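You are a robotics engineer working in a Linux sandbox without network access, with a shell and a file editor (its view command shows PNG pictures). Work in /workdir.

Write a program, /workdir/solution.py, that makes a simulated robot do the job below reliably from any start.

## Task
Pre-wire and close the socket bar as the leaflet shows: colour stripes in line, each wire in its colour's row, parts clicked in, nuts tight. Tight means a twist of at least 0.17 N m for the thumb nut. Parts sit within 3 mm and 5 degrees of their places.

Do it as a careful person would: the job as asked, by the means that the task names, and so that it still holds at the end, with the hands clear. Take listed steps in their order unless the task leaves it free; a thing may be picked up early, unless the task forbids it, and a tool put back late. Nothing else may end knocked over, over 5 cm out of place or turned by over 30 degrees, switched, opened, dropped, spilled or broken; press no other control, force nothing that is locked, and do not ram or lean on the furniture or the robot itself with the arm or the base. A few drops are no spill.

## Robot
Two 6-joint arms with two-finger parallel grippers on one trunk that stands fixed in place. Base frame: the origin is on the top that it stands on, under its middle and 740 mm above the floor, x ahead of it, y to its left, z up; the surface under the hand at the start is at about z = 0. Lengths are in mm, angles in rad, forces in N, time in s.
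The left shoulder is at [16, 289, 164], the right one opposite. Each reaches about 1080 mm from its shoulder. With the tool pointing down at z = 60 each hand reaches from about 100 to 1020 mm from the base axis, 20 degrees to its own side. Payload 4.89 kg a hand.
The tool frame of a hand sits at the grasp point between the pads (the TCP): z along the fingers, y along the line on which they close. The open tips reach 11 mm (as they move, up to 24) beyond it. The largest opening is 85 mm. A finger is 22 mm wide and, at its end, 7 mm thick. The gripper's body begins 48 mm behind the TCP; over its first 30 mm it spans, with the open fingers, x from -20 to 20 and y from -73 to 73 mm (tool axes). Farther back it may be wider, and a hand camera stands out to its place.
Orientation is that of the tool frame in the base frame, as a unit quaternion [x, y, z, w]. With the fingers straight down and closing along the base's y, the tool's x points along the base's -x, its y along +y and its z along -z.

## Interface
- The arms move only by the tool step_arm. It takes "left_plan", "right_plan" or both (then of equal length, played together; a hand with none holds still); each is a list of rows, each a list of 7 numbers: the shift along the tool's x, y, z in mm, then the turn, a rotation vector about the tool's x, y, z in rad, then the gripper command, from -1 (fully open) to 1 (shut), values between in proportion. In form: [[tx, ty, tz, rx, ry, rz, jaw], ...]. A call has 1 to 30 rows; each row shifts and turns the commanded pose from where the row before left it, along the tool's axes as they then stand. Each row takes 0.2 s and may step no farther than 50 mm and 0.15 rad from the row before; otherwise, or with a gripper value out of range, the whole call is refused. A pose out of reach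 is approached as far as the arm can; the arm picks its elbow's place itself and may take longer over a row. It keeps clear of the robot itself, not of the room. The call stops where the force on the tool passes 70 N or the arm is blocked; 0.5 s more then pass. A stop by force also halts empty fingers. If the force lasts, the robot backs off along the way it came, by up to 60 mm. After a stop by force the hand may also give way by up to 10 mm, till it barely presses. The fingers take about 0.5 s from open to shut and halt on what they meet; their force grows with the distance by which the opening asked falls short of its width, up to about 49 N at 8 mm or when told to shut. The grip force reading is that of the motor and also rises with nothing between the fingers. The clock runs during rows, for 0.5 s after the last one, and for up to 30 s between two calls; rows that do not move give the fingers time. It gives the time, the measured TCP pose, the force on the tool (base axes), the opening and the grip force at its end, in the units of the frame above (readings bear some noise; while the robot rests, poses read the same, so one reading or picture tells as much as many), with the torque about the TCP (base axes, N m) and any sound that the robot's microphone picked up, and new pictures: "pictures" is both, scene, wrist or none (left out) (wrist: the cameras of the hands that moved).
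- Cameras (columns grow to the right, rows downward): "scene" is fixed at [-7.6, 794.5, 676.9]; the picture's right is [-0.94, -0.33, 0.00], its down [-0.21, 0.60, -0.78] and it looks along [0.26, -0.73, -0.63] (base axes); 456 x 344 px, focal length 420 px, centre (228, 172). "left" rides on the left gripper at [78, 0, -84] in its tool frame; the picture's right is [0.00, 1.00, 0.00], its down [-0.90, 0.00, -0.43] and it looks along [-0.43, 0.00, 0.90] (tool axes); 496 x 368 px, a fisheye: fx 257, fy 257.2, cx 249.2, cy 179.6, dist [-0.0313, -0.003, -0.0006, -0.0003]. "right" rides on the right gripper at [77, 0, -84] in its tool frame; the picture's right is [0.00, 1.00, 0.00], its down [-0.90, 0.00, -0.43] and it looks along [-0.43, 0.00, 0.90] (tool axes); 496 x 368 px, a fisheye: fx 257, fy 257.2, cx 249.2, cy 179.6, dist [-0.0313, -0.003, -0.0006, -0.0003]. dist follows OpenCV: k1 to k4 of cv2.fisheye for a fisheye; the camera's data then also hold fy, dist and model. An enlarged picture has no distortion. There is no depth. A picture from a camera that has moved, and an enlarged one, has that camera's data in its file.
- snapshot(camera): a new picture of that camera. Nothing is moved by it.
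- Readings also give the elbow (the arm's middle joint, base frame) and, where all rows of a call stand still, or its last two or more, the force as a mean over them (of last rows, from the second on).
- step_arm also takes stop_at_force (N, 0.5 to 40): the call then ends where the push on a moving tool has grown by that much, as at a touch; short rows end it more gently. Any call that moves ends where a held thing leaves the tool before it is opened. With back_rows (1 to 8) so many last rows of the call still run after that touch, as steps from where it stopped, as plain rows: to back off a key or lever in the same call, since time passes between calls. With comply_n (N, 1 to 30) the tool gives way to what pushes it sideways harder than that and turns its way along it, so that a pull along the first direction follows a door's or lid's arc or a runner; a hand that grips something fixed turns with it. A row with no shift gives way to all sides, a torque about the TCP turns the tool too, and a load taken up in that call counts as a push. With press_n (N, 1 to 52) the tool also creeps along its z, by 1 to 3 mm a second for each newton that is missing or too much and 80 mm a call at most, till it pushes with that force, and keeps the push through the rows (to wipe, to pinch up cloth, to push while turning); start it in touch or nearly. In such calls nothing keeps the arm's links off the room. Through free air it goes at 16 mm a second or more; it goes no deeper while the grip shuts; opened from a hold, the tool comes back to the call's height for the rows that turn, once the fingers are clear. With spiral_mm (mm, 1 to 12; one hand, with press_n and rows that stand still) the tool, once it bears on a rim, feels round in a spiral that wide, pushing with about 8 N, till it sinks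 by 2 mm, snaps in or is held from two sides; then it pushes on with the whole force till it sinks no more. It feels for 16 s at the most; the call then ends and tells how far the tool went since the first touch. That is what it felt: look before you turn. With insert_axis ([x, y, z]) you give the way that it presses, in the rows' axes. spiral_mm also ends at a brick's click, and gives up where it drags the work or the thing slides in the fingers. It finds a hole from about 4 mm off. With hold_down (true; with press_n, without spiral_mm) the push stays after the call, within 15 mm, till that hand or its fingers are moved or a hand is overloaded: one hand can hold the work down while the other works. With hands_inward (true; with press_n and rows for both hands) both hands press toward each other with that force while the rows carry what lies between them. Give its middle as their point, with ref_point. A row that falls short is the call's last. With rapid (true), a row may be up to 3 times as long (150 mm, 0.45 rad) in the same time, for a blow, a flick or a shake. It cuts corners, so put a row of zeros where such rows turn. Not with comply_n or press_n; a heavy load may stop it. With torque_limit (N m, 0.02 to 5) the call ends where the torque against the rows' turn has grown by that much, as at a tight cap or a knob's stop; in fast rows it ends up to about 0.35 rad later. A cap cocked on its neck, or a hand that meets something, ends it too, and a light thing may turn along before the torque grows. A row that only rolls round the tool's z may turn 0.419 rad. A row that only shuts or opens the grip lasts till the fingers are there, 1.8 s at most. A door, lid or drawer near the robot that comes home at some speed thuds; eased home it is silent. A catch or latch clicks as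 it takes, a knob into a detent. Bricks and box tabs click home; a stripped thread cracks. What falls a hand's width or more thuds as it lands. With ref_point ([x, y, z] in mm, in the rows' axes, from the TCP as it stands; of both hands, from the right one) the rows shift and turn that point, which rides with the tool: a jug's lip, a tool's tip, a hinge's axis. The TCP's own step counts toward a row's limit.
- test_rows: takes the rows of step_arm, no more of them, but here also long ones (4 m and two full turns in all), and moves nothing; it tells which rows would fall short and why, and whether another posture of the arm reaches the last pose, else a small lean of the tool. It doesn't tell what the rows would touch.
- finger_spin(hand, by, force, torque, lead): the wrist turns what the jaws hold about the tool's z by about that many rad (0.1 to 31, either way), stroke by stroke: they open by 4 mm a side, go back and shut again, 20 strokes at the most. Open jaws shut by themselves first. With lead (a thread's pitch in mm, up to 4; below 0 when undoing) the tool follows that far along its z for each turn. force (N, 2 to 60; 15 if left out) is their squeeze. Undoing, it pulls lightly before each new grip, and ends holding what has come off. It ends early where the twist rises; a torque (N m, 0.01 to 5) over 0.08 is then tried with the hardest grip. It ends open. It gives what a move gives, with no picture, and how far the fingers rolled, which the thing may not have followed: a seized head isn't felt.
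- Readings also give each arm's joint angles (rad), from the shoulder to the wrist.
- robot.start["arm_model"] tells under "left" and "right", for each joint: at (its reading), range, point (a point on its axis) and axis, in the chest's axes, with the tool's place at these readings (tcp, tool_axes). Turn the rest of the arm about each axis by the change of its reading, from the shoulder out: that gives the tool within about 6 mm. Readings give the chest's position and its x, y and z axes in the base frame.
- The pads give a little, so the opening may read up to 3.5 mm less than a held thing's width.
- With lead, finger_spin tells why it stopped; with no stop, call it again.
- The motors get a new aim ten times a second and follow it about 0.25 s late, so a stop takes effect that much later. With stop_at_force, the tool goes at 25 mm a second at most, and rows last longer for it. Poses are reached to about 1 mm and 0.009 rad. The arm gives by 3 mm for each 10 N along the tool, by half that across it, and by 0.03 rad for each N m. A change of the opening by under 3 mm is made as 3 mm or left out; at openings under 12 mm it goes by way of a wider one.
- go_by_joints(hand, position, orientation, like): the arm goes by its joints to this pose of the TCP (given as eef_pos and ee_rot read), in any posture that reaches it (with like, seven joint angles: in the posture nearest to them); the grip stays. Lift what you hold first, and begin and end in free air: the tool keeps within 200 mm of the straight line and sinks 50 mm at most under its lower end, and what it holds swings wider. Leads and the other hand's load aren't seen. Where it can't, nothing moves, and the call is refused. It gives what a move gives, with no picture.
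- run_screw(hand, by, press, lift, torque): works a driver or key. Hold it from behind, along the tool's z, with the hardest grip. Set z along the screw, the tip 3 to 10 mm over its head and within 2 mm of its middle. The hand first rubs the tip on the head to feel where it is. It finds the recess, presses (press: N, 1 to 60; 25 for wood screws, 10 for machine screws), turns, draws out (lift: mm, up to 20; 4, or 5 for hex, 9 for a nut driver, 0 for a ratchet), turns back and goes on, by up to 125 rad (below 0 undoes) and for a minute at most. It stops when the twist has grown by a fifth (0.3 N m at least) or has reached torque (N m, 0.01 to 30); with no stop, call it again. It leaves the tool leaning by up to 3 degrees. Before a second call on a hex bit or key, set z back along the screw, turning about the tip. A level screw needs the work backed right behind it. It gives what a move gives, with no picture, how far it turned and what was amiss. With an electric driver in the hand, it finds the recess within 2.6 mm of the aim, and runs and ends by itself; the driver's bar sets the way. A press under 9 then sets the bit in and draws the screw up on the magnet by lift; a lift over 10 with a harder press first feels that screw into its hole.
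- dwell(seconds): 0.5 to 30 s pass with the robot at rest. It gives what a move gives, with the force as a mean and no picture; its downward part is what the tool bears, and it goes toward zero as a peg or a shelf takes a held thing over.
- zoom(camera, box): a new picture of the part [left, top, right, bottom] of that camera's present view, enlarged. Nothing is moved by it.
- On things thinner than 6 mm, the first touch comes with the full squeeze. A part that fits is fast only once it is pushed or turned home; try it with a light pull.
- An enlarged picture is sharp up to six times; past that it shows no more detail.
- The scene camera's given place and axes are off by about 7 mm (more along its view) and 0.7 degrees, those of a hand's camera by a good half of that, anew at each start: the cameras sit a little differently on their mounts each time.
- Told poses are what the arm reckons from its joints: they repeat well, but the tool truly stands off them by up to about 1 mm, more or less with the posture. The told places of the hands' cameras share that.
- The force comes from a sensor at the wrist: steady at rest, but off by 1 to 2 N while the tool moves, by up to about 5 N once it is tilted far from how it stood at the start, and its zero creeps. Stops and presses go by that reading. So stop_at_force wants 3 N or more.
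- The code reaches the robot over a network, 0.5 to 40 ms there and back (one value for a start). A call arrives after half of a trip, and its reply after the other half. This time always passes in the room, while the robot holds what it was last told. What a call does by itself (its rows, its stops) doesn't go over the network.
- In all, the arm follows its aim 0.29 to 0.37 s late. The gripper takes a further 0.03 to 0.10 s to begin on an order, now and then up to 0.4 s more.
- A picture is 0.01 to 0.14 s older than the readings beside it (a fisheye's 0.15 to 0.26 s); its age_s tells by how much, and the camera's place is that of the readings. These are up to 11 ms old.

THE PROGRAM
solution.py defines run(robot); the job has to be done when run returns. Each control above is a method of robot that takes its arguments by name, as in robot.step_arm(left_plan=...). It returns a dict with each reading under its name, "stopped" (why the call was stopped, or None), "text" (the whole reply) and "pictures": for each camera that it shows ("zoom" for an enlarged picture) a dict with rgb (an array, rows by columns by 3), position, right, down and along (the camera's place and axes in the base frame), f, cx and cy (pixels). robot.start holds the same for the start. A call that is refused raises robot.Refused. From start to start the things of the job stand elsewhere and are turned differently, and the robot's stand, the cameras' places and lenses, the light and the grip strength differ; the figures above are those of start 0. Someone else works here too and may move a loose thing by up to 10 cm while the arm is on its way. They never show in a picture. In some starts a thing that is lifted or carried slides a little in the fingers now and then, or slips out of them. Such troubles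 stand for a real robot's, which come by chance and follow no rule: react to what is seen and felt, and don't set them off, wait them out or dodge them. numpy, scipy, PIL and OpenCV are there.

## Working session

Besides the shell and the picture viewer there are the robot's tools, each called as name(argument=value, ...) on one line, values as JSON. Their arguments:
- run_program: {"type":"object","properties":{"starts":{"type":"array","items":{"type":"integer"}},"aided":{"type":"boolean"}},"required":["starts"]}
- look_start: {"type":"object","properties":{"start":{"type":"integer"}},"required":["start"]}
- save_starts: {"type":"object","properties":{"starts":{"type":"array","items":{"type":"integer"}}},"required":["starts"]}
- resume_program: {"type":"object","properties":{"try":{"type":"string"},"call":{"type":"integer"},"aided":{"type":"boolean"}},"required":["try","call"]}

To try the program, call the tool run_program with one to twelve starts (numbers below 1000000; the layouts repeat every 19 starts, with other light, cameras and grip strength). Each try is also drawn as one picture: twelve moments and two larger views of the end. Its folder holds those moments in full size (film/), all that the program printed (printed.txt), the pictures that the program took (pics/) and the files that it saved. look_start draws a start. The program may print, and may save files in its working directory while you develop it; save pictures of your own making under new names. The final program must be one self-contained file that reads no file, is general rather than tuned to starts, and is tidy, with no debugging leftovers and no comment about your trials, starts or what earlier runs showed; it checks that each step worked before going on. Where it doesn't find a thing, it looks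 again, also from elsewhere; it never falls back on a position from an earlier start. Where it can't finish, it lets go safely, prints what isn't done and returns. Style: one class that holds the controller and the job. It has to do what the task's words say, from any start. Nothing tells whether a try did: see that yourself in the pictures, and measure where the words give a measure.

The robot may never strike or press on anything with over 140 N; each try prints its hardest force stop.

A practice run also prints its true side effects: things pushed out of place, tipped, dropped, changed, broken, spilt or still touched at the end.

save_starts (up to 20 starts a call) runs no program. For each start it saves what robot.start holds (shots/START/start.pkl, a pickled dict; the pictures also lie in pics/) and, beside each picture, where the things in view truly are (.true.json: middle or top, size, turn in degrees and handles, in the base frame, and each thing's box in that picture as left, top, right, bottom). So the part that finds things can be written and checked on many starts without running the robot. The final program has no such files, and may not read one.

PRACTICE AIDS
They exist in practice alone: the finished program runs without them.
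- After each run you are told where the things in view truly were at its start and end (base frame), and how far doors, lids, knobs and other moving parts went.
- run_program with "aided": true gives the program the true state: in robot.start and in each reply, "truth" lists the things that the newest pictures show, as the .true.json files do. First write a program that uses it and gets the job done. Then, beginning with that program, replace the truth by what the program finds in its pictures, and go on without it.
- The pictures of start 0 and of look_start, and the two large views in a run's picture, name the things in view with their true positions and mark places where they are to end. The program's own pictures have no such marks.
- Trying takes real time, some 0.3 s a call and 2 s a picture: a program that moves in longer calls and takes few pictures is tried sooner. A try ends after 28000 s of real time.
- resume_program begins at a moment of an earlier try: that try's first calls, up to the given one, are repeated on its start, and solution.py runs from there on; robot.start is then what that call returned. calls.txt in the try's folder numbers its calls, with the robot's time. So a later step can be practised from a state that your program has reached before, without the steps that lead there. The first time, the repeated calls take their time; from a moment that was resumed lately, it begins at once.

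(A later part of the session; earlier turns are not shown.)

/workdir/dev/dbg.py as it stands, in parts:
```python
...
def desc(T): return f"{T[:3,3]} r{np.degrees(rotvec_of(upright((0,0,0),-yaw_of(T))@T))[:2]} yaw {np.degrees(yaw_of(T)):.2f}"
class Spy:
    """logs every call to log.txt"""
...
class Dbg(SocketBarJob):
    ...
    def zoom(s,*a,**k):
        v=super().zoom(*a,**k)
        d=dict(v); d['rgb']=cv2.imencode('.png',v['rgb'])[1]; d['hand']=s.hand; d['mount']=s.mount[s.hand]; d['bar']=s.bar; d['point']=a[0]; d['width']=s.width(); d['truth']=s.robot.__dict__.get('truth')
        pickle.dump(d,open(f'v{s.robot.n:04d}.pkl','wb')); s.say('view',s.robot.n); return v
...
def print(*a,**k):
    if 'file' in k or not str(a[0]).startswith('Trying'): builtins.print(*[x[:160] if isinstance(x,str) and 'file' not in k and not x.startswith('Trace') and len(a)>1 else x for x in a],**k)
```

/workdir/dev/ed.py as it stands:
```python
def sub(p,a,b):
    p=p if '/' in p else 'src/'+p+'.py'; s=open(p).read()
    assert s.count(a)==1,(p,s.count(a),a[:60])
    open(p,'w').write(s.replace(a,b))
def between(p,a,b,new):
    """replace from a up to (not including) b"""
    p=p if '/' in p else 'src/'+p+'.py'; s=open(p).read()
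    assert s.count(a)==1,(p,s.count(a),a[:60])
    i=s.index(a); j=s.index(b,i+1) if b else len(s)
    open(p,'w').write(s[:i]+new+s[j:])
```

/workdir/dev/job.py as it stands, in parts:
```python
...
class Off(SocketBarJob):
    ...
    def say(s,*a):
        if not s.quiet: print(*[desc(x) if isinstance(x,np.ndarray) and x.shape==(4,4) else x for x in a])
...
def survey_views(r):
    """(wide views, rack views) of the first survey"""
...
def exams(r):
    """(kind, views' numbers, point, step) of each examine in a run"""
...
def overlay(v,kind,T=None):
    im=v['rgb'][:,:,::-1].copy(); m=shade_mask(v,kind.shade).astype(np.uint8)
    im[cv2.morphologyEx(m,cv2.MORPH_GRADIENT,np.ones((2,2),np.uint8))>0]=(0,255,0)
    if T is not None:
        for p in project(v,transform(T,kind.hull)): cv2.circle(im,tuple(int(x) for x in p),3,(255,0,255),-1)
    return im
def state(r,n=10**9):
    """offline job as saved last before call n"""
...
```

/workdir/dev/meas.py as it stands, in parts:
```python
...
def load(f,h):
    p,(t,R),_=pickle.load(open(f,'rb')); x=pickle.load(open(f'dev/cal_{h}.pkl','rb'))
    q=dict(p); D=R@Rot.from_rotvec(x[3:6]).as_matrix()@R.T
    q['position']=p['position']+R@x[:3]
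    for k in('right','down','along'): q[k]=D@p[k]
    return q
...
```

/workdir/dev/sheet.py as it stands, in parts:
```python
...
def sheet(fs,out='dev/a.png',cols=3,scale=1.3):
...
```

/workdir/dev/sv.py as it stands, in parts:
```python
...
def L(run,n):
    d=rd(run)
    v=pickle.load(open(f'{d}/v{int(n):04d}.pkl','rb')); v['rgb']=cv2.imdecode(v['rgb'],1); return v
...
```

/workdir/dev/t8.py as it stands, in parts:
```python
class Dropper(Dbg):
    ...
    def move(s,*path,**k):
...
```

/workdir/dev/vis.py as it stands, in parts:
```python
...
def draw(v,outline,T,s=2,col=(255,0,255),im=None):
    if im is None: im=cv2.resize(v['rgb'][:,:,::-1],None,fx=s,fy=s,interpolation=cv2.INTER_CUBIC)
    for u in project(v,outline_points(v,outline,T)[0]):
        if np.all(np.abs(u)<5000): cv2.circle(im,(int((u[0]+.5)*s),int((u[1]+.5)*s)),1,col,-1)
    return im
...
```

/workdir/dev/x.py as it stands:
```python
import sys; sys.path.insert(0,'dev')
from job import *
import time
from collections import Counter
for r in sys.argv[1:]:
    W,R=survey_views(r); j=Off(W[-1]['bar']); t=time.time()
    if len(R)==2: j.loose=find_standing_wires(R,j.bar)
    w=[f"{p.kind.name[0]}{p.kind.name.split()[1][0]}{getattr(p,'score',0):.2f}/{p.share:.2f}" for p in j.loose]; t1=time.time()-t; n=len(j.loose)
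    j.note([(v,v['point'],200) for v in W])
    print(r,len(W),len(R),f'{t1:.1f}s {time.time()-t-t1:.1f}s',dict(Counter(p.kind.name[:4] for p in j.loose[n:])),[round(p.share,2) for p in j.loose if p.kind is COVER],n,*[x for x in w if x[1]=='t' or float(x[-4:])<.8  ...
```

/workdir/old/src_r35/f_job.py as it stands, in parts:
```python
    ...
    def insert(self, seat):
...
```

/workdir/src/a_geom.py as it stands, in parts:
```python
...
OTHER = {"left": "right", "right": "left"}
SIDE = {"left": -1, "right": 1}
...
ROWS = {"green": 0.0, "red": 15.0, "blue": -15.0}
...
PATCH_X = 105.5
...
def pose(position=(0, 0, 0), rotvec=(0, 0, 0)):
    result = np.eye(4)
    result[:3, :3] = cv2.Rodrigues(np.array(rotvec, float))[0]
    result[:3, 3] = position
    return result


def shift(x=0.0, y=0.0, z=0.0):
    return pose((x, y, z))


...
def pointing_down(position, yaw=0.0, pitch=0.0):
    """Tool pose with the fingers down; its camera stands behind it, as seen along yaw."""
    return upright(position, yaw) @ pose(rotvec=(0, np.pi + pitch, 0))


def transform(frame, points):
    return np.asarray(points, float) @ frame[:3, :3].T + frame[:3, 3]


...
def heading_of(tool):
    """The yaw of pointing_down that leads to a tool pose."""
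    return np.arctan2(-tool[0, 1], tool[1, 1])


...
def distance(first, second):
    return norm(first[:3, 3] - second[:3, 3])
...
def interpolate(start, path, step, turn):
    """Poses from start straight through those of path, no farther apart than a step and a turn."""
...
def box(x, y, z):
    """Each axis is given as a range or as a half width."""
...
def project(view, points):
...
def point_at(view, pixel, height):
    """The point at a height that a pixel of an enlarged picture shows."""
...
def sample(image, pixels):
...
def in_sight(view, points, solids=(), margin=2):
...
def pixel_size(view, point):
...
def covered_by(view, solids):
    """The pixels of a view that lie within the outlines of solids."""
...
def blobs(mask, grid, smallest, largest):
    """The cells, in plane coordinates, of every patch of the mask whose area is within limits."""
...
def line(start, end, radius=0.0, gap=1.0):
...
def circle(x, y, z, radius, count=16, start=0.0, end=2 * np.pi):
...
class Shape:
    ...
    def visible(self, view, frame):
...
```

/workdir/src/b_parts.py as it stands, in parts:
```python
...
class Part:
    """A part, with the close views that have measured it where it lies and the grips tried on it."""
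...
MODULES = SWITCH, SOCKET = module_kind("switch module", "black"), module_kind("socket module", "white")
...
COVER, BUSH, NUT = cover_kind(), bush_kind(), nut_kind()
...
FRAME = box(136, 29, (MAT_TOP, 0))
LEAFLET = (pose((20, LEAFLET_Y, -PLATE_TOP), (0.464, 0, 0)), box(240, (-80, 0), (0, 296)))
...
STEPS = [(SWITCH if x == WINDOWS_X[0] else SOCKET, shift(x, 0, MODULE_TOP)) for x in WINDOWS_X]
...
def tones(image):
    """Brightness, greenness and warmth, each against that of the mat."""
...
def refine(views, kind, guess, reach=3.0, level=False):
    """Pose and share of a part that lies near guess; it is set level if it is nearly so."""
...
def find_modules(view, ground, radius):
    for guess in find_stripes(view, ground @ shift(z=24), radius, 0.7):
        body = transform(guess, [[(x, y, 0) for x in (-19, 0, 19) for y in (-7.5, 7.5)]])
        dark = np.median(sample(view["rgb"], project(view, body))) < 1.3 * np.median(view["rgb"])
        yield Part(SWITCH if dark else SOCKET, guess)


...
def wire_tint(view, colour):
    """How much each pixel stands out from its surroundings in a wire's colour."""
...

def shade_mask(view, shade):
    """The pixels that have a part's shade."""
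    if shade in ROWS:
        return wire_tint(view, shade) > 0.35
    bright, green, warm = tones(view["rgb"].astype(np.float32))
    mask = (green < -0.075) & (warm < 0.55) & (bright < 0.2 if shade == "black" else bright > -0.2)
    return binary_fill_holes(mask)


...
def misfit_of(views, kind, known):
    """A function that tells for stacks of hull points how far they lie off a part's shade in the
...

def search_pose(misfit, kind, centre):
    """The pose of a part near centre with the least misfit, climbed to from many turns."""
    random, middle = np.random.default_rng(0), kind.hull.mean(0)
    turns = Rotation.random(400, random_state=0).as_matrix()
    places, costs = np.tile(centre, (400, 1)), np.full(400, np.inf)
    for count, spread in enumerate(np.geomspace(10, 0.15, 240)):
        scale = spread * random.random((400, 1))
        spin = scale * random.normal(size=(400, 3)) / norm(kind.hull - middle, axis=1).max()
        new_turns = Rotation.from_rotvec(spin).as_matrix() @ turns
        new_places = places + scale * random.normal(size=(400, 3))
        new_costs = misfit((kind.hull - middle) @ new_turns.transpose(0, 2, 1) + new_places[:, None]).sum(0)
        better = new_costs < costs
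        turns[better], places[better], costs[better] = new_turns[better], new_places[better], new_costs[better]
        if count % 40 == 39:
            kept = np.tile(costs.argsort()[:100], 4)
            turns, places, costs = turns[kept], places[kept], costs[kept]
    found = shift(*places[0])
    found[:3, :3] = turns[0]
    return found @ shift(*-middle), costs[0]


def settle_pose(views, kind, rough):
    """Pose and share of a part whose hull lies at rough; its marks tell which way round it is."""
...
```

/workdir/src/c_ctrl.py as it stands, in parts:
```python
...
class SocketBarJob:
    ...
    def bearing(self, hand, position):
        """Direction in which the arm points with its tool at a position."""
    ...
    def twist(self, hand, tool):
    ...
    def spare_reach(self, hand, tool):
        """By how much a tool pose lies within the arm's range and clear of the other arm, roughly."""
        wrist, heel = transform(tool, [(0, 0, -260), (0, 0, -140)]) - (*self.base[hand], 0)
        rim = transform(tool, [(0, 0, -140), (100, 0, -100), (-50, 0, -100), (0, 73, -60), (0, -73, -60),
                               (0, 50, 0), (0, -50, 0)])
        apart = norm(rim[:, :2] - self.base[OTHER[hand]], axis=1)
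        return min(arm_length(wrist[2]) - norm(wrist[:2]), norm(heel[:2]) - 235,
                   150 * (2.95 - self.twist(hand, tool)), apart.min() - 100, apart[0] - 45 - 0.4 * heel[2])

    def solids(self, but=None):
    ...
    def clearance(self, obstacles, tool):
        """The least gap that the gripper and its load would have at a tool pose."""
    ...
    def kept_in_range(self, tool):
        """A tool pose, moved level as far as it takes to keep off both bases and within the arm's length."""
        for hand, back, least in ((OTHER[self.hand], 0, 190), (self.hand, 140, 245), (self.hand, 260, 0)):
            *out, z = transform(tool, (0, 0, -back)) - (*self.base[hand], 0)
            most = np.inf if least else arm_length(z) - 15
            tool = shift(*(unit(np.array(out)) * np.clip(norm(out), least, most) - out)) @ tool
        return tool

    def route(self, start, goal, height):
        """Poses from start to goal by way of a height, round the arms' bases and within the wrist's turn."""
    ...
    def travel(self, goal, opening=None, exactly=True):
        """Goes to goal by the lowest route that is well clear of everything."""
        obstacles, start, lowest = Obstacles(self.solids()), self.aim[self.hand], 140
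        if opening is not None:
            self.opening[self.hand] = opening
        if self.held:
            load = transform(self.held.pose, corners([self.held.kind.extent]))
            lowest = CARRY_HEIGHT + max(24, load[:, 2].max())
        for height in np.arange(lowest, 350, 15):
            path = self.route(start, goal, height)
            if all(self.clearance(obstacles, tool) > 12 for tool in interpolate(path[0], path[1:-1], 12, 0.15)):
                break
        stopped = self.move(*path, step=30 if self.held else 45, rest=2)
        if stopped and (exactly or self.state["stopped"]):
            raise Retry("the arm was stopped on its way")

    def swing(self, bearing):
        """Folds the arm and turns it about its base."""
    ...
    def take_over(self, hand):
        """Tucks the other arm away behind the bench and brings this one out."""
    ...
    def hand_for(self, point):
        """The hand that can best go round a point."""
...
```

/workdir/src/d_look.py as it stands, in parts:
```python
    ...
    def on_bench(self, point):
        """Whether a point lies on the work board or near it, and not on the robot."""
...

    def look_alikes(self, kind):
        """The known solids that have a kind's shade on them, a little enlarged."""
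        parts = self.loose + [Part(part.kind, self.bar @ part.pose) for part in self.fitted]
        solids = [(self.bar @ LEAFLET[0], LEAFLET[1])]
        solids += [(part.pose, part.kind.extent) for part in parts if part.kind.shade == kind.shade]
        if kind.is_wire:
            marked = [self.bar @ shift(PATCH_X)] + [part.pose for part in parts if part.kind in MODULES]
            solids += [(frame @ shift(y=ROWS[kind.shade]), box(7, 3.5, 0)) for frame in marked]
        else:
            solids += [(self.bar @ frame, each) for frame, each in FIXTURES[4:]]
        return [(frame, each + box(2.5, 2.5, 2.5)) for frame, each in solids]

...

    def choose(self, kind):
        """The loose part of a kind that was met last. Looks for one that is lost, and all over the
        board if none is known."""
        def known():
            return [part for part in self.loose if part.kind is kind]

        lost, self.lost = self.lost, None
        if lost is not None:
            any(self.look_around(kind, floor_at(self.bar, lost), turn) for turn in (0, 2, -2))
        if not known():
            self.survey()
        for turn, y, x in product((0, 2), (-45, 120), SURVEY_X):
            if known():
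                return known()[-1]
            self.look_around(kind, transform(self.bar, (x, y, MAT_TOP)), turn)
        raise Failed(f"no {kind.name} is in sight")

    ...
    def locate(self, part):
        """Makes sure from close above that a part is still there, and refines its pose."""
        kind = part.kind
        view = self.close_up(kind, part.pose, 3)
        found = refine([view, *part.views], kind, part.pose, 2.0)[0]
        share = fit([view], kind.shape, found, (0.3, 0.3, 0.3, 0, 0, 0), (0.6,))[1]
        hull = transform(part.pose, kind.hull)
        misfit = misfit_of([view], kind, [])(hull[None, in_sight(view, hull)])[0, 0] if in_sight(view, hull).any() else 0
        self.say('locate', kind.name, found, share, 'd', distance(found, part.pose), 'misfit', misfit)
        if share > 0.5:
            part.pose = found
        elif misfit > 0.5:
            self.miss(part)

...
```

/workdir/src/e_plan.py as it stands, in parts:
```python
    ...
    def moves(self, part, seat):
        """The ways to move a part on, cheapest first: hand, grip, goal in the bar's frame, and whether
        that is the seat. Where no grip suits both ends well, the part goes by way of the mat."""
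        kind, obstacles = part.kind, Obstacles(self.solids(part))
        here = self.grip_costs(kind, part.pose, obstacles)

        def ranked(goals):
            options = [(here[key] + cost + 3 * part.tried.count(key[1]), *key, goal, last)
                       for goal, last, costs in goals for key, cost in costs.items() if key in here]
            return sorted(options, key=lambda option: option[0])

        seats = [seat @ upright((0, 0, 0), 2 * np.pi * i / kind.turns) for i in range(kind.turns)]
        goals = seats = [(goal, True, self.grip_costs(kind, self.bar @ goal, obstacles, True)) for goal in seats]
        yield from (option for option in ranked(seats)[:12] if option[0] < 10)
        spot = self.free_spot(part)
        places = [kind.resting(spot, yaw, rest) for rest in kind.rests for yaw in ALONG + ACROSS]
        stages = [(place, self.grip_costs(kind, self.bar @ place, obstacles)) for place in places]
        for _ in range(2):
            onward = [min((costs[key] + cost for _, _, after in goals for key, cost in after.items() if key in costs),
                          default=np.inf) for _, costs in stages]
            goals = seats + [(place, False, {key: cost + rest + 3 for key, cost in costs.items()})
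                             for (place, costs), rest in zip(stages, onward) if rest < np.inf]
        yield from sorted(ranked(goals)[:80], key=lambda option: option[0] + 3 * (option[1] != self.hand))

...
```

View /workdir/dev/a.png

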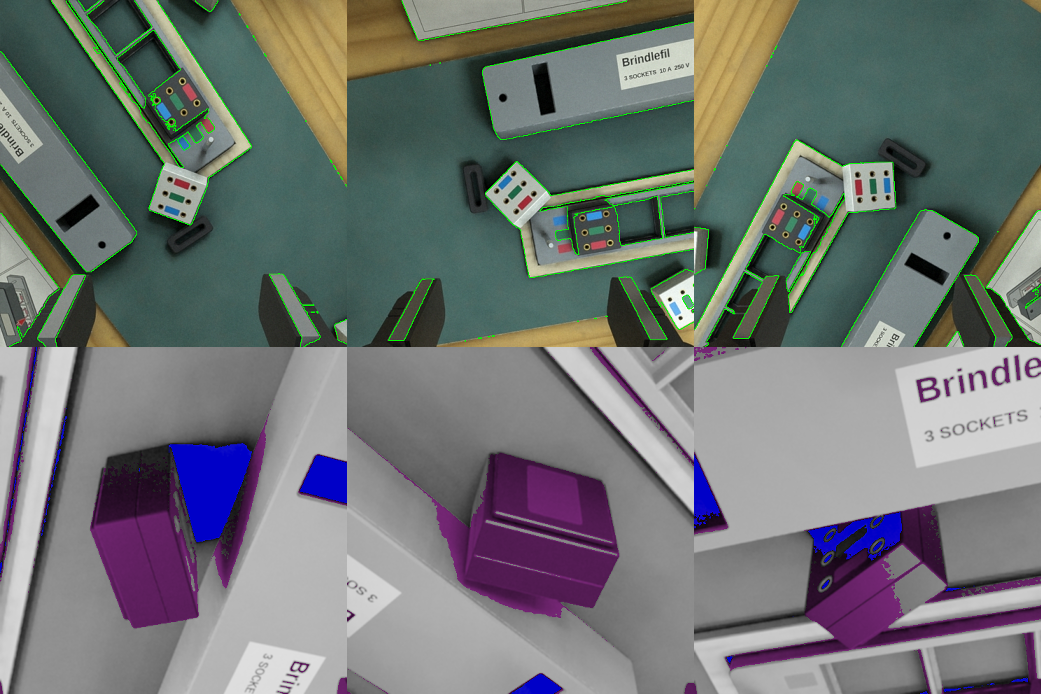

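```bash
cd /workdir && cat > dev/y.py <<'EOP'
import sys,time; sys.path.insert(0,'dev')
from job import *
j=state('40.3',230); k,ns,c,_=exams('40.3')[-1]; V=[L('40.3',n) for n in ns]
T,cost=search_pose(misfit_of(V,k,[]),k,c); F,sh=settle_pose(V,k,T)
p=min(j.loose,key=lambda p:norm(p.middle-c)); p.pose=F
seen=set()
for cost,h,g,goal,last in j.moves(p,STEPS[2][1]):
    if (h,g) in seen: continue
    seen.add((h,g)); t=F@g.tool
    rim=transform(t,[(0,0,-140),(100,0,-100),(-50,0,-100),(0,73,-60),(0,-73,-60),(0,50,0),(0,-50,0)]); ap=norm(rim[:,:2]-j.base['left'],axis=1)
    if len(seen)<16: print(round(cost,1),h,last,'head',round(np.degrees(heading_of(t))),'up',(-t[:3,2]).round(2),'spare',round(j.spare_reach(h,t)),round(j.spare_reach(h,shift(z=55)@t)),ap.round())
print(len(seen))
import collections
D=collections.defaultdict(list)
for s in range(7,19):
    r=f'35.{s}'; W,_=survey_views(r); j=state(r,0+60)
    for v in W:
        t=np.dstack(tones(v['rgb'].astype(np.float32))).astype(np.float32); bar=v['bar']
        P={'jig':transform(bar,[(x,y,-3) for x in(-100,0,100) for y in(-37,37)]),'frame':transform(bar,[(x,y,0) for x in(-110,-105,118) for y in(-18,18)]),
           'white':np.array([transform(p.pose,(x,y,0)) for p in j.loose if p.kind is SOCKET for x in(-19,19) for y in(-7.5,7.5)]),
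           'black':np.array([transform(p.pose,(x,y,0)) for p in j.loose if p.kind is SWITCH for x in(-19,19) for y in(-7.5,7.5)]),
           'cover':np.array([transform(p.pose,(x,y,0)) for p in j.loose if p.kind is COVER for x in(-90,50) for y in(-7.5,7.5)])}
        for n,q in P.items():
            if len(q)==0: continue
            q=q[in_sight(v,q)]
            if len(q)>3: D[n].append(np.median(sample(t,project(v,q[None]))[0],0))
for n,a in D.items(): print(n,len(a),*[np.percentile(np.array(a)[:,i],[0,10,50,90,100]) for i in range(3)])
EOP
python3 dev/y.py
```

```text
3.9 right True head 167 up [-0.    0.23  0.97] spare 9 0 [165. 259. 118. 156. 196. 158. 179.]
4.2 right True head 167 up [-0.    0.23  0.97] spare 8 -1 [165. 259. 118. 156. 196. 158. 179.]
5.8 right True head 167 up [0.12 0.2  0.97] spare 9 0 [184. 274. 132. 166. 204. 161. 182.]
6.2 right True head 167 up [-0.13  0.26  0.96] spare 4 -1 [146. 243. 104. 146. 188. 155. 177.]
6.2 right True head 167 up [0.12 0.2  0.97] spare 10 2 [184. 274. 132. 166. 204. 161. 181.]
6.5 right True head -13 up [0.12 0.2  0.97] spare -9 -9 [184.  91. 225. 204. 166. 182. 161.]
6.6 right True head 167 up [-0.13  0.26  0.96] spare 4 0 [146. 243. 104. 146. 188. 156. 177.]
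7.1 right True head -13 up [0.12 0.2  0.97] spare -9 -9 [184.  91. 225. 204. 166. 181. 161.]
8.1 right True head -13 up [0.25 0.17 0.95] spare 7 2 [204. 107. 239. 213. 177. 184. 164.]
8.3 right True head 167 up [0.25 0.17 0.95] spare 10 2 [204. 287. 148. 177. 213. 164. 184.]
9.8 right True head 167 up [-0.26  0.28  0.93] spare -9 -9 [127. 226.  91. 135. 179. 153. 174.]
7.3 right False head 78 up [-0.    0.23  0.97] spare -5 -5 [165. 157. 186.  95. 233. 113. 211.]
7.8 right False head 78 up [-0.03  0.11  0.99] spare -10 -10 [157. 163. 178.  90. 231. 113. 211.]
7.8 right False head -13 up [0.25 0.17 0.95] spare 6 3 [203. 106. 239. 212. 177. 183. 163.]
7.8 right False head -102 up [-0.    0.23  0.97] spare -8 -8 [165. 218. 153. 233.  95. 211. 113.]
22
white 39 [0.6  0.77 0.82 0.87 0.9 ] [-0.16 -0.15 -0.14 -0.14 -0.13] [0.24 0.25 0.27 0.3  0.35]
black 30 [-0.63 -0.6  -0.49 -0.23 -0.11] [-0.16 -0.16 -0.16 -0.15 -0.14] [0.16 0.18 0.2  0.22 0.27]
jig 29 [0.41 0.55 0.61 0.66 0.68] [-0.11 -0.1  -0.1  -0.1  -0.1 ] [0.46 0.47 0.47 0.49 0.49]
frame 36 [0.31 0.34 0.41 0.44 0.48] [-0.15 -0.15 -0.15 -0.14 -0.14] [0.17 0.18 0.19 0.2  0.2 ]
cover 24 [0.38 0.4  0.43 0.47 0.48] [-0.15 -0.15 -0.15 -0.14 -0.14] [0.15 0.16 0.18 0.19 0.2 ]
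```

```bash
cd /workdir && grep "plan sock\|locate sock" runs/033_start3/log.txt | cut -c1-170 | head -8; cat > dev/t9.py <<'EOP'

def run(robot):
    j=Dbg(Spy(robot)); j.hand='left'; j.swing(0.1); j.hand=None; j.take_over('right')
    j.move(*j.route(j.aim['right'],pointing_down((330,330,150),1.0),200),rest=1)
    rng=np.random.default_rng(0); out=[]
    for i in range(1500):
        p=np.array([rng.uniform(140,340),rng.uniform(290,480),rng.choice([42,100])]); a=rng.uniform(0,6.283); l=rng.uniform(0,.7)
        yaw=j.bearing('right',p)+rng.uniform(-2.9,2.9)
        T=shift(*p)@pose(rotvec=(l*np.cos(a),l*np.sin(a),0))@pointing_down((0,0,0),yaw)
        if j.spare_reach('right',T)<-45: continue
        mid=pointing_down((330,330,150),yaw); half=pointing_down((330,330,150),1.0+(yaw-1.0)/2)
        rows=j.rows([half,mid,T],400,1.6)
        out.append((T,len(rows),robot.test_rows(right_plan=rows)['text']))
    pickle.dump(out,open('reach.pkl','wb')); print(len(out))
EOP
./mk t9
```

```text
   plan socket module right stops 0 cost 0.96 w 45 lean 0.0 0.0 [ 0.   -0.   10.12] [24.   0.  14.4] r[0. 0.] yaw 0.00
   locate socket module [221.79 417.14  30.6 ] r[-13.04  -2.89] yaw -12.31 1.0 d 6.76
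```

run_program(starts=[3])

```text
start 3: the program ran to its end; ended at 24 s after 1264 calls; force stops 0; side effects: none; picture: runs/041_start3/film.png
truly, at the start (base frame, mm): back cover middle [390.0, 40.0, 28.0], turned -89.0 degrees; switch module middle [186.0, 212.0, 21.0], turned -144.0 degrees; socket module middle [158.0, 9.0, 21.0], turned 21.0 degrees; socket module middle [298.0, 387.0, 21.0], turned 61.0 degrees; socket module middle [223.0, 414.0, 18.0], turned 168.0 degrees; green link wire middle [230.0, -182.0, 24.0], turned -90.0 degrees; green link wire middle [230.0, -236.0, 24.0], turned -90.0 degrees; green link wire middle [230.0, -290.0, 24.0], turned -90.0 degrees; blue link wire middle [275.0, -182.0, 24.0], turned -90.0 degrees; blue link wire middle [275.0, -236.0, 24.0], turned -90.0 degrees; blue link wire middle [275.0, -290.0, 24.0], turned -90.0 degrees; red link wire middle [185.0, -182.0, 24.0], turned -90.0 degrees; red link wire middle [185.0, -236.0, 24.0], turned -90.0 degrees; red link wire middle [185.0, -290.0, 24.0], turned -90.0 degrees; red tail wire middle [183.0, -330.0, 45.0], turned -90.0 degrees; green tail wire middle [228.0, -330.0, 45.0], turned -90.0 degrees
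truly, at the end (base frame, mm): back cover middle [390.0, 40.0, 28.0], turned -89.0 degrees; switch module middle [186.0, 212.0, 21.0], turned -144.0 degrees; socket module middle [158.0, 9.0, 21.0], turned 21.0 degrees; socket module middle [298.0, 387.0, 21.0], turned 61.0 degrees; socket module middle [223.0, 414.0, 18.0], turned 168.0 degrees; green link wire middle [230.0, -182.0, 24.0], turned -90.0 degrees; green link wire middle [230.0, -236.0, 24.0], turned -90.0 degrees; green link wire middle [230.0, -290.0, 24.0], turned -90.0 degrees; blue link wire middle [275.0, -182.0, 24.0], turned -90.0 degrees; blue link wire middle [275.0, -236.0, 24.0], turned -90.0 degrees; blue link wire middle [275.0, -290.0, 24.0], turned -90.0 degrees; green tail wire middle [228.0, -330.0, 45.0], turned -90.0 degrees; blue tail wire middle [273.0, -330.0, 45.0], turned -90.0 degrees; cable bush middle [313.0, 207.0, 15.0], turned 88.0 degrees; thumb nut middle [313.0, -132.0, 16.0], turned 161.0 degrees; thumb nut middle [413.0, -306.0, 16.0], turned -21.0 degrees
1260
```

```bash
cd /workdir && cat > dev/y.py <<'EOP'
import sys,time,collections; sys.path.insert(0,'dev')
from job import *
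import matplotlib; matplotlib.use('Agg'); import matplotlib.pyplot as plt
D=pickle.load(open('runs/041_start3/reach.pkl','rb')); j=Off(None)
R=[]
for T,n,t in D:
    m=re.search(r'fall short: row ([\d, ]+) \(row \d+: (.*?)[;(]',t)
    why='ok' if not m else m[2] if m[1].strip()==str(n) else 'early'
    w=transform(T,(0,0,-260)); rim=transform(T,[(0,0,-140),(100,0,-100),(-50,0,-100),(0,73,-60),(0,-73,-60),(0,50,0),(0,-50,0)])
    R.append((why,w,norm(rim[:,:2]-j.base['left'],axis=1).min(),j.spare_reach('right',T),T))
print(collections.Counter(r[0] for r in R))
fig,ax=plt.subplots(1,3,figsize=(16,5.5))
for why in sorted(set(r[0] for r in R)):
    Q=[r for r in R if r[0]==why]; W=np.array([r[1] for r in Q]); s=6
    ax[0].scatter(W[:,0],W[:,1],s=s,label=why); ax[1].scatter([r[2] for r in Q],W[:,0],s=s); ax[2].scatter([r[3] for r in Q],norm(W[:,:2]-j.base['right'],axis=1),s=s)
ax[0].legend(fontsize=7); ax[0].set_title('wrist xy'); ax[1].set_title('rim gap vs wrist x'); ax[2].set_title('spare vs wrist radius'); plt.tight_layout(); plt.savefig('dev/a.png',dpi=85)
EOP
python3 dev/y.py
```

```text
Traceback (most recent call last):
  File "/workdir/dev/y.py", line 3, in <module>
    import matplotlib; matplotlib.use('Agg'); import matplotlib.pyplot as plt
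    ^^^^^^^^^^^^^^^^^
ModuleNotFoundError: No module named 'matplotlib'
```

View /workdir/dev/a.png

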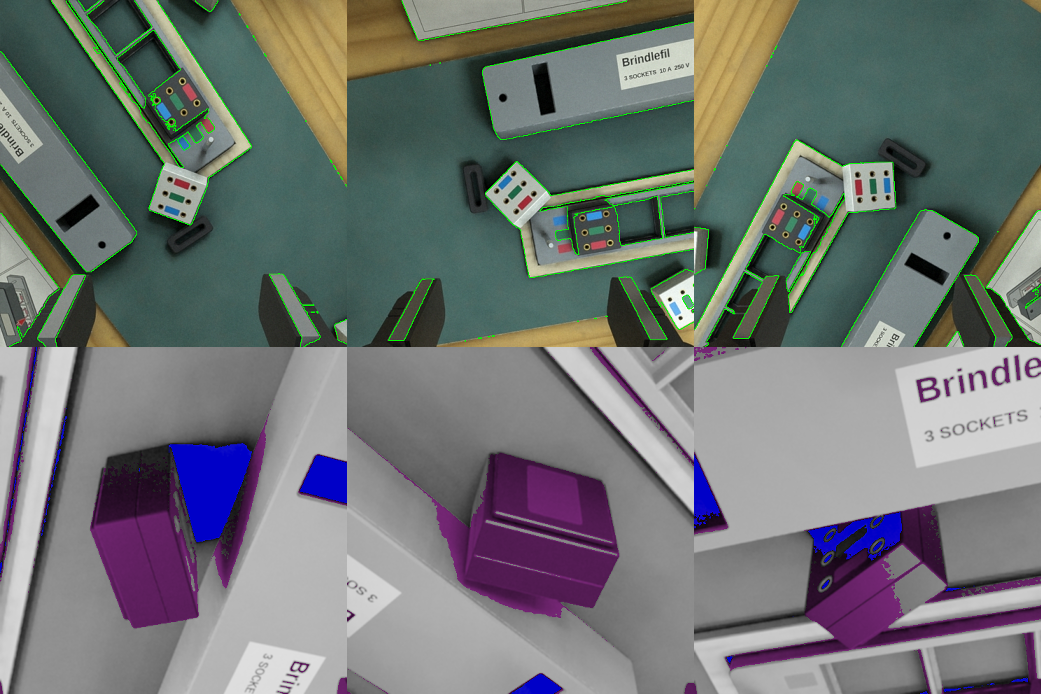

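```bash
cd /workdir && cat >> dev/job.py <<'EOP'
COL=[(0,170,0),(0,0,255),(255,0,0),(0,160,255),(200,0,200),(120,120,120),(0,0,0),(200,200,0)]
def scatter(x,y,c,title,S=430):
    im=np.full((S,S,3),255,np.uint8); x=np.array(x,float); y=np.array(y,float)
    f=lambda a,v:30+(S-40)*(v-a.min())/np.ptp(a)
    for v in np.arange(-1000,1000,50):
        if x.min()<v<x.max(): cv2.line(im,(int(f(x,v)),0),(int(f(x,v)),S),(230,230,230)); cv2.putText(im,str(v),(int(f(x,v))-10,S-4),0,.35,(0,0,0))
        if y.min()<v<y.max(): cv2.line(im,(0,S-int(f(y,v))),(S,S-int(f(y,v))),(230,230,230)); cv2.putText(im,str(v),(0,S-int(f(y,v))),0,.35,(0,0,0))
    for a,b,k in zip(x,y,c): cv2.circle(im,(int(f(x,a)),S-int(f(y,b))),2,COL[k],-1)
    cv2.putText(im,title,(35,14),0,.5,(0,0,0)); return im
EOP
python3 - <<'EOP'
s=open('dev/y.py').read()
s=s.replace("import matplotlib; matplotlib.use('Agg'); import matplotlib.pyplot as plt\n","")
s=s[:s.index('fig,ax')]+'''R=[r for r in R if r[0]!='early']
names=[n for n,_ in collections.Counter(r[0] for r in R).most_common()]; print(list(zip(names,'green red blue orange magenta grey black'.split())))
c=[names.index(r[0]) for r in R]; W=np.array([r[1] for r in R])
cv2.imwrite('dev/a.png',np.hstack([scatter(W[:,0],W[:,1],c,'wrist xy'),scatter([r[2] for r in R],W[:,0],c,'rim gap / wrist x'),scatter([r[3] for r in R],norm(W[:,:2]-j.base['right'],axis=1),c,'spare / wrist radius')]))
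'''
open('dev/y.py','w').write(s)
EOP
python3 dev/y.py
```

```text
Counter({'ok': 837, "the arm would meet the robot's body": 219, 'the arm would meet the other arm': 108, 'joint 3 at its end ': 90, 'the arm is stretched': 3, 'early': 2, 'joint 6 at its end ': 1})
[('ok', 'green'), ("the arm would meet the robot's body", 'red'), ('the arm would meet the other arm', 'blue'), ('joint 3 at its end ', 'orange'), ('the arm is stretched', 'magenta'), ('joint 6 at its end ', 'grey')]
```

View /workdir/dev/a.png

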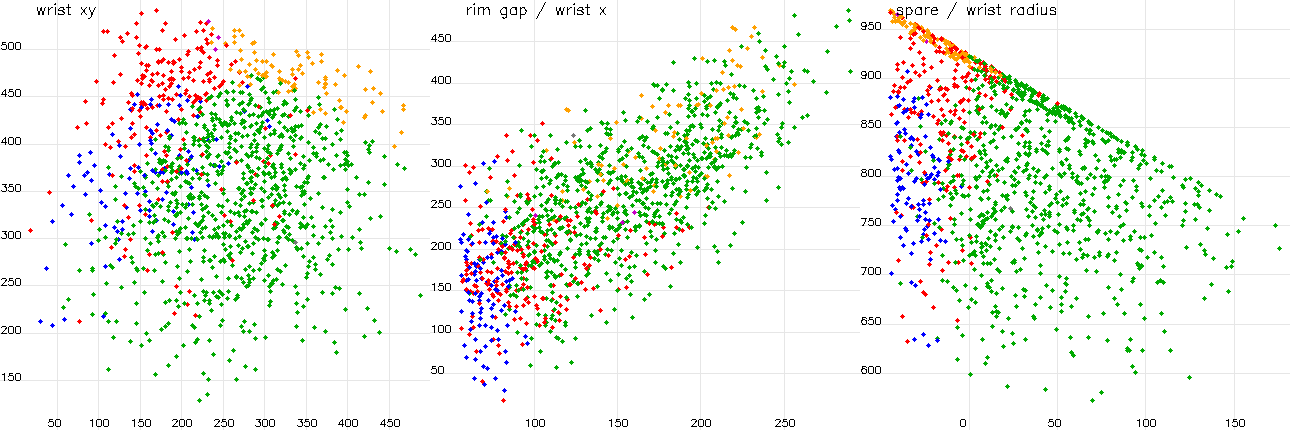

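```bash
cd /workdir && PYTHONPATH=dev python3 - <<'EOP'
from ed import *
sub('c_ctrl','''                   150 * (2.95 - self.twist(hand, tool)), apart.min() - 100, apart[0] - 45 - 0.4 * heel[2])''',
'''                   815 + 0.4 * wrist[0] - SIDE[hand] * wrist[1], 150 * (2.95 - self.twist(hand, tool)),
                   apart.min() - 100, apart[0] - 45 - 0.4 * heel[2])''')
sub('c_ctrl',"and clear of the other arm, roughly.","and clear of the rest of the robot, roughly.")
sub('c_ctrl','((OTHER[self.hand], 0, 190),','((OTHER[self.hand], 0, 215),')
between('c_ctrl','        for height in np.arange(lowest, 350, 15):','        stopped = self.move(*path, step=30','''        routes = []
        for height in np.arange(lowest, 330, 15):
            path = self.route(start, goal, height)
            gaps = [self.clearance(obstacles, tool) for tool in interpolate(start, path, 15, 0.2)
                    if min(distance(tool, start), distance(tool, goal)) > 20]
            routes.append((min([12, *gaps]) - 0.01 * height, path))
            if min([12, *gaps]) == 12:
                break
        path = max(routes, key=lambda route: route[0])[1]
''')
between('e_plan','        def ranked(goals):','        seats = [seat','''        def ranked(goals):
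            options = []
            for key, cost in here.items():
                cost += 3 * part.tried.count(key[1])
                ends = [(cost + costs[key], *key, goal, last) for goal, last, costs in goals if key in costs]
                options += sorted(ends, key=lambda option: option[0])[:2]
            return sorted(options, key=lambda option: option[0])

''')
sub('e_plan','ranked(goals)[:80]','ranked(goals)[:120]')

between('b_parts','def shade_mask(view, shade):','def search_pose(','''def shade_masks(view, shade):
    """The pixels that surely have a part's shade, and those that may have it in poor light."""
    if shade in ROWS:
        return [wire_tint(view, shade) > level for level in (0.4, 0.3)]
    bright, green, warm = tones(view["rgb"].astype(np.float32))
    grey = (green < -0.075) & (warm < 0.55)
    if shade == "black":
        masks = grey & (bright < -0.05), grey & (bright < 0.2) | (bright < -0.7)
    else:
        masks = grey & (bright > 0.55) & (warm < 0.41), grey & (bright > -0.4)
    return [binary_fill_holes(mask) for mask in masks]


def find_strays(view, kind, alike, others):
    """The pixels of each patch that may be a part, the nearest to the view's aim first.

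    What the solids alike cover is left out. A patch is given with and without what the others cover.
    """
    fingers = [(tool, each) for tool, boxes in view["solids"] for each in boxes]
    free = shade_masks(view, kind.shade)[0] & ~covered_by(view, alike + fingers)
    cell, pixels = pixel_size(view, view["point"]), np.dstack(np.indices(free.shape)[::-1])
    disc = cv2.getStructuringElement(cv2.MORPH_ELLIPSE, (int(7 / cell) | 1,) * 2)
    face, found = np.prod(np.sort(np.ptp(kind.extent, axis=0))[1:]) / cell ** 2, []
    for handicap, mask in ((0, free & ~covered_by(view, others)), (10, free)):
        mask = cv2.morphologyEx(mask.astype(np.uint8), cv2.MORPH_CLOSE if kind.is_wire else cv2.MORPH_OPEN, disc)
        found += [(cell * norm(patch.mean(0) - project(view, view["point"])) + handicap, patch)
                  for patch in blobs(mask, pixels, (0.06 if kind.is_wire else 0.2) * face, 2.5 * face)]
    return [patch for _, patch in sorted(found, key=lambda each: each[0])]


def misfit_of(views, kind, alike=(), others=()):
    """A function that tells for stacks of hull points how far they lie off a part's shade in the
    views, and how far the nearest stray patch juts out beyond them. The shade counts for less where
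    a solid alike accounts for it, and its lack where another one may hide the part."""
    def away(mask):
        return cv2.distanceTransform((~mask).astype(np.uint8), cv2.DIST_L2, 5)

    directions, fields = circle(0, 0, 0, 1)[:, :2].T, []
    for view in views:
        mask, cell = shade_masks(view, kind.shade)[1], pixel_size(view, view["point"])
        field = np.minimum(cell * away(mask & ~covered_by(view, alike)), cell * away(mask) + 0.8)
        field = np.minimum(field, np.where(covered_by(view, others), 2.5, 99)).astype(np.float32)
        spans = [(patch @ directions).max(0) for patch in find_strays(view, kind, list(alike), others)]
        fields.append((view, cell, np.log1p(field) - np.float32(np.log(100)), spans[0] if spans else -np.inf))

    def misfit(points):
        off = jutting = 0
        for view, cell, field, span in fields:
            pixels = project(view, points)
            off += sample(field, pixels).mean(-1) + np.log(100)
            beyond = cell * (span - (pixels @ directions).max(-2)) - (2 if kind.is_wire else 0.7)
            jutting += np.log1p(np.maximum(beyond, 0)).mean(-1)
        return np.array([off, jutting]) / len(views)

    return misfit


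def find_module_tops(views, kind, point):
    """Rough poses of the modules near a point whose stripes two views show at the same place."""
    pairs = []
    for ground in (shift(*point) @ shift(z=z) for z in range(-30, 12, 4)):
        seen = [[part.pose for part in find_modules(view, ground, 45) if part.kind is kind] for view in views]
        pairs += [(distance(a, b), a) for first, second in combinations(seen, 2) for a, b in product(first, second)]
    return [top for apart, top in sorted(pairs, key=lambda pair: pair[0]) if apart < 5]


''')
sub('b_parts','''        dark = np.median(sample(view["rgb"], project(view, body))) < 1.3 * np.median(view["rgb"])
        yield Part(SWITCH if dark else SOCKET, guess)''','''        bright = tones(view["rgb"].astype(np.float32))[0].astype(np.float32)
        yield Part(SWITCH if np.median(sample(bright, project(view, body))) < 0.2 else SOCKET, guess)''')
between('d_look','    def look_alikes(self','    def choose(self','''    def striped(self):
        """The poses of the known faces that bear stripes or patches."""
        return ([self.bar @ shift(PATCH_X)] + [part.pose for part in self.loose if part.kind in MODULES] +
                [self.bar @ part.pose for part in self.fitted if part.kind in MODULES])

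    def is_new(self, top):
        return all(distance(top, known) > 22 for known in self.striped())

    def known_solids(self, kind):
        """The known solids, a little enlarged, that have a kind's shade on them, and the others."""
        parts = self.loose + [Part(part.kind, self.bar @ part.pose) for part in self.fitted]
        alike = [(self.bar @ LEAFLET[0], LEAFLET[1])]
        alike += [(part.pose, part.kind.extent) for part in parts if part.kind.shade == kind.shade]
        if kind.is_wire:
            alike += [(frame @ shift(y=ROWS[kind.shade]), box(7, 3.5, 0)) for frame in self.striped()]
        elif kind.shade == "black" and not any(part.kind is COVER for part in self.fitted):
            alike.append((self.bar, FRAME))
        others = [] if kind.is_wire else self.solids()[2:]
        return [[(frame, each + box(2.5, 2.5, 2.5)) for frame, each in solids] for solids in (alike, others)]

    def examine(self, kind, point):
        """Measures a part that may lie in any way near a point, from three sides; None if there is none."""
        radius, views = norm(np.ptp(kind.extent, axis=0)) / 2 + 25, []
        self.take_over(self.hand_for(point))
        for turn in (-2.1, 0, 2.1):
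            self.face(point, 175 + radius, self.bearing(self.hand, point) + turn, pitch=-0.25, above=0.1)
            views.append(self.zoom(point, radius))
        tops = list(filter(self.is_new, find_module_tops(views, kind, point))) if kind in MODULES else []
        for top in tops[:3]:
            found, share = refine(views, kind, top, 5.0)
            if share > 0.8:
                self.say('examine', kind.name, found, 'misfit', -1, 'share', share, 'from', point)
                return Part(kind, found, views)
        rough, misfit = search_pose(misfit_of(views, kind, *self.known_solids(kind)), kind, point)
        found, share = settle_pose(views, kind, rough)
        self.say('examine', kind.name, found, 'misfit', misfit, 'share', share, 'from', point)
        return Part(kind, found, views) if misfit < 0.55 and (share > 0.5 or kind in MODULES) else None

    def look_around(self, kind, point, turn):
        """Adds a part of a kind to the loose ones if a wide view around a point leads to one."""
        self.take_over(self.hand_for(point))
        self.face(point, 340, self.bearing(self.hand, point) + turn, pitch=0.3, above=0.15)
        view, height = self.zoom(point, 150), point[2] + np.ptp(kind.extent, axis=0).min() / 2
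        places = [part.middle for part in find_modules(view, shift(*point), 180)
                  if part.kind is kind and self.is_new(part.pose)]
        places += [point_at(view, patch.mean(0), height) for patch in find_strays(view, kind, *self.known_solids(kind))]
        places = [place for i, place in enumerate(places)
                  if self.on_bench(place) and all(norm(place - other) > 25 for other in places[:i])]
        self.say('strays', *places)
        for place in places[:3]:
            part = self.examine(kind, place)
            if part:
                self.loose.append(part)
                return True
        return False

''')
sub('d_look','misfit_of([view], kind, [])(','misfit_of([view], kind)(')
sub('dev/job.py',"m=shade_mask(v,kind.shade).astype(np.uint8)\n    im[cv2.morphologyEx(m,cv2.MORPH_GRADIENT,np.ones((2,2),np.uint8))>0]=(0,255,0)","M=shade_masks(v,kind.shade)\n    for m,c in zip(M[::-1],((0,200,255),(0,255,0))): im[cv2.morphologyEx(m.astype(np.uint8),cv2.MORPH_GRADIENT,np.ones((2,2),np.uint8))>0]=c")
EOP
cat > dev/ex.py <<'EOP'
"""ex.py RUN.START:i ... : redo examines offline"""
import sys,time; sys.path.insert(0,'dev')
from job import *
ims=[]
for a in sys.argv[1:]:
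    r,i=a.split(':'); k,ns,c,step=exams(r)[int(i)]; V=[L(r,n) for n in ns]; j=state(r,ns[0]); j.bar=V[0]['bar']; t=time.time()
    mine=[p for p in j.loose if p.kind is k]; near=min(mine,key=lambda p:norm(p.middle-c))
    j.loose.remove(near if norm(near.middle-c)<25 else mine[-1])
    tops=list(filter(j.is_new,find_module_tops(V,k,c))) if k in MODULES else []
    f=misfit_of(V,k,*j.known_solids(k)); T,cost=search_pose(f,k,c); F,sh=settle_pose(V,k,T)
    print(a,k.name,desc(T),f(transform(T,k.hull)[None]).T,'->',desc(F),round(sh,2),[round(refine(V,k,x,5.)[1],2) for x in tops[:3]],round(time.time()-t,1))
    ims+=[draw({**v,'rgb':overlay(v,k,T)[:,:,::-1]},k.shape.visible(v,F),F,s=1) if sh>0 else overlay(v,k,T) for v in V]
sheet(ims,cols=6 if len(ims)>3 else 3,scale=.5 if len(ims)>3 else .8)
EOP
python3 dev/ex.py 40.2:0 40.2:1 40.3:0 40.3:1; python3 dev/x.py 35.7 35.9 35.12 35.18 2>&1 | tail -5 | cut -c1-200
```

```text
40.2:0 switch module [343.14  83.4   30.15] yaw 121.18 tilt 86.06 [[0.17 0.02]] -> [320.94  69.97  28.36] yaw 121.18 tilt 93.94 0.0 [] 1.6
40.2:1 switch module [378.34 113.88  17.76] yaw -2.61 tilt 153.96 [[0.52 0.51]] -> [378.34 113.88  17.76] yaw -2.61 tilt 153.96 0.0 [] 1.5
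40.3:0 switch module [188.75 123.9   38.38] yaw -21.06 tilt 17.58 [[0.26 0.  ]] -> [188.8  123.32  38.13] yaw 68.91 tilt 15.33 0.98 [np.float64(0.98), np.float64(0.97), np.float64(0.97)] 2.6
40.3:1 socket module [221.71 410.54   5.43] yaw 168.16 tilt 165.50 [[0.28 0.  ]] -> [221.8  417.07  30.29] yaw -12.16 tilt 13.43 1.0 [np.float64(1.0), np.float64(1.0), np.float64(1.0)] 2.2
Traceback (most recent call last):
  File "/workdir/dev/x.py", line 8, in <module>
    w=[f"{p.kind.name[0]}{p.kind.name.split()[1][0]}{getattr(p,'score',0):.2f}/{p.share:.2f}" for p in j.loose]; t1=time.time()-t; n=len(j.loose)
                                                                                ^^^^^^^
AttributeError: 'Part' object has no attribute 'share'
```

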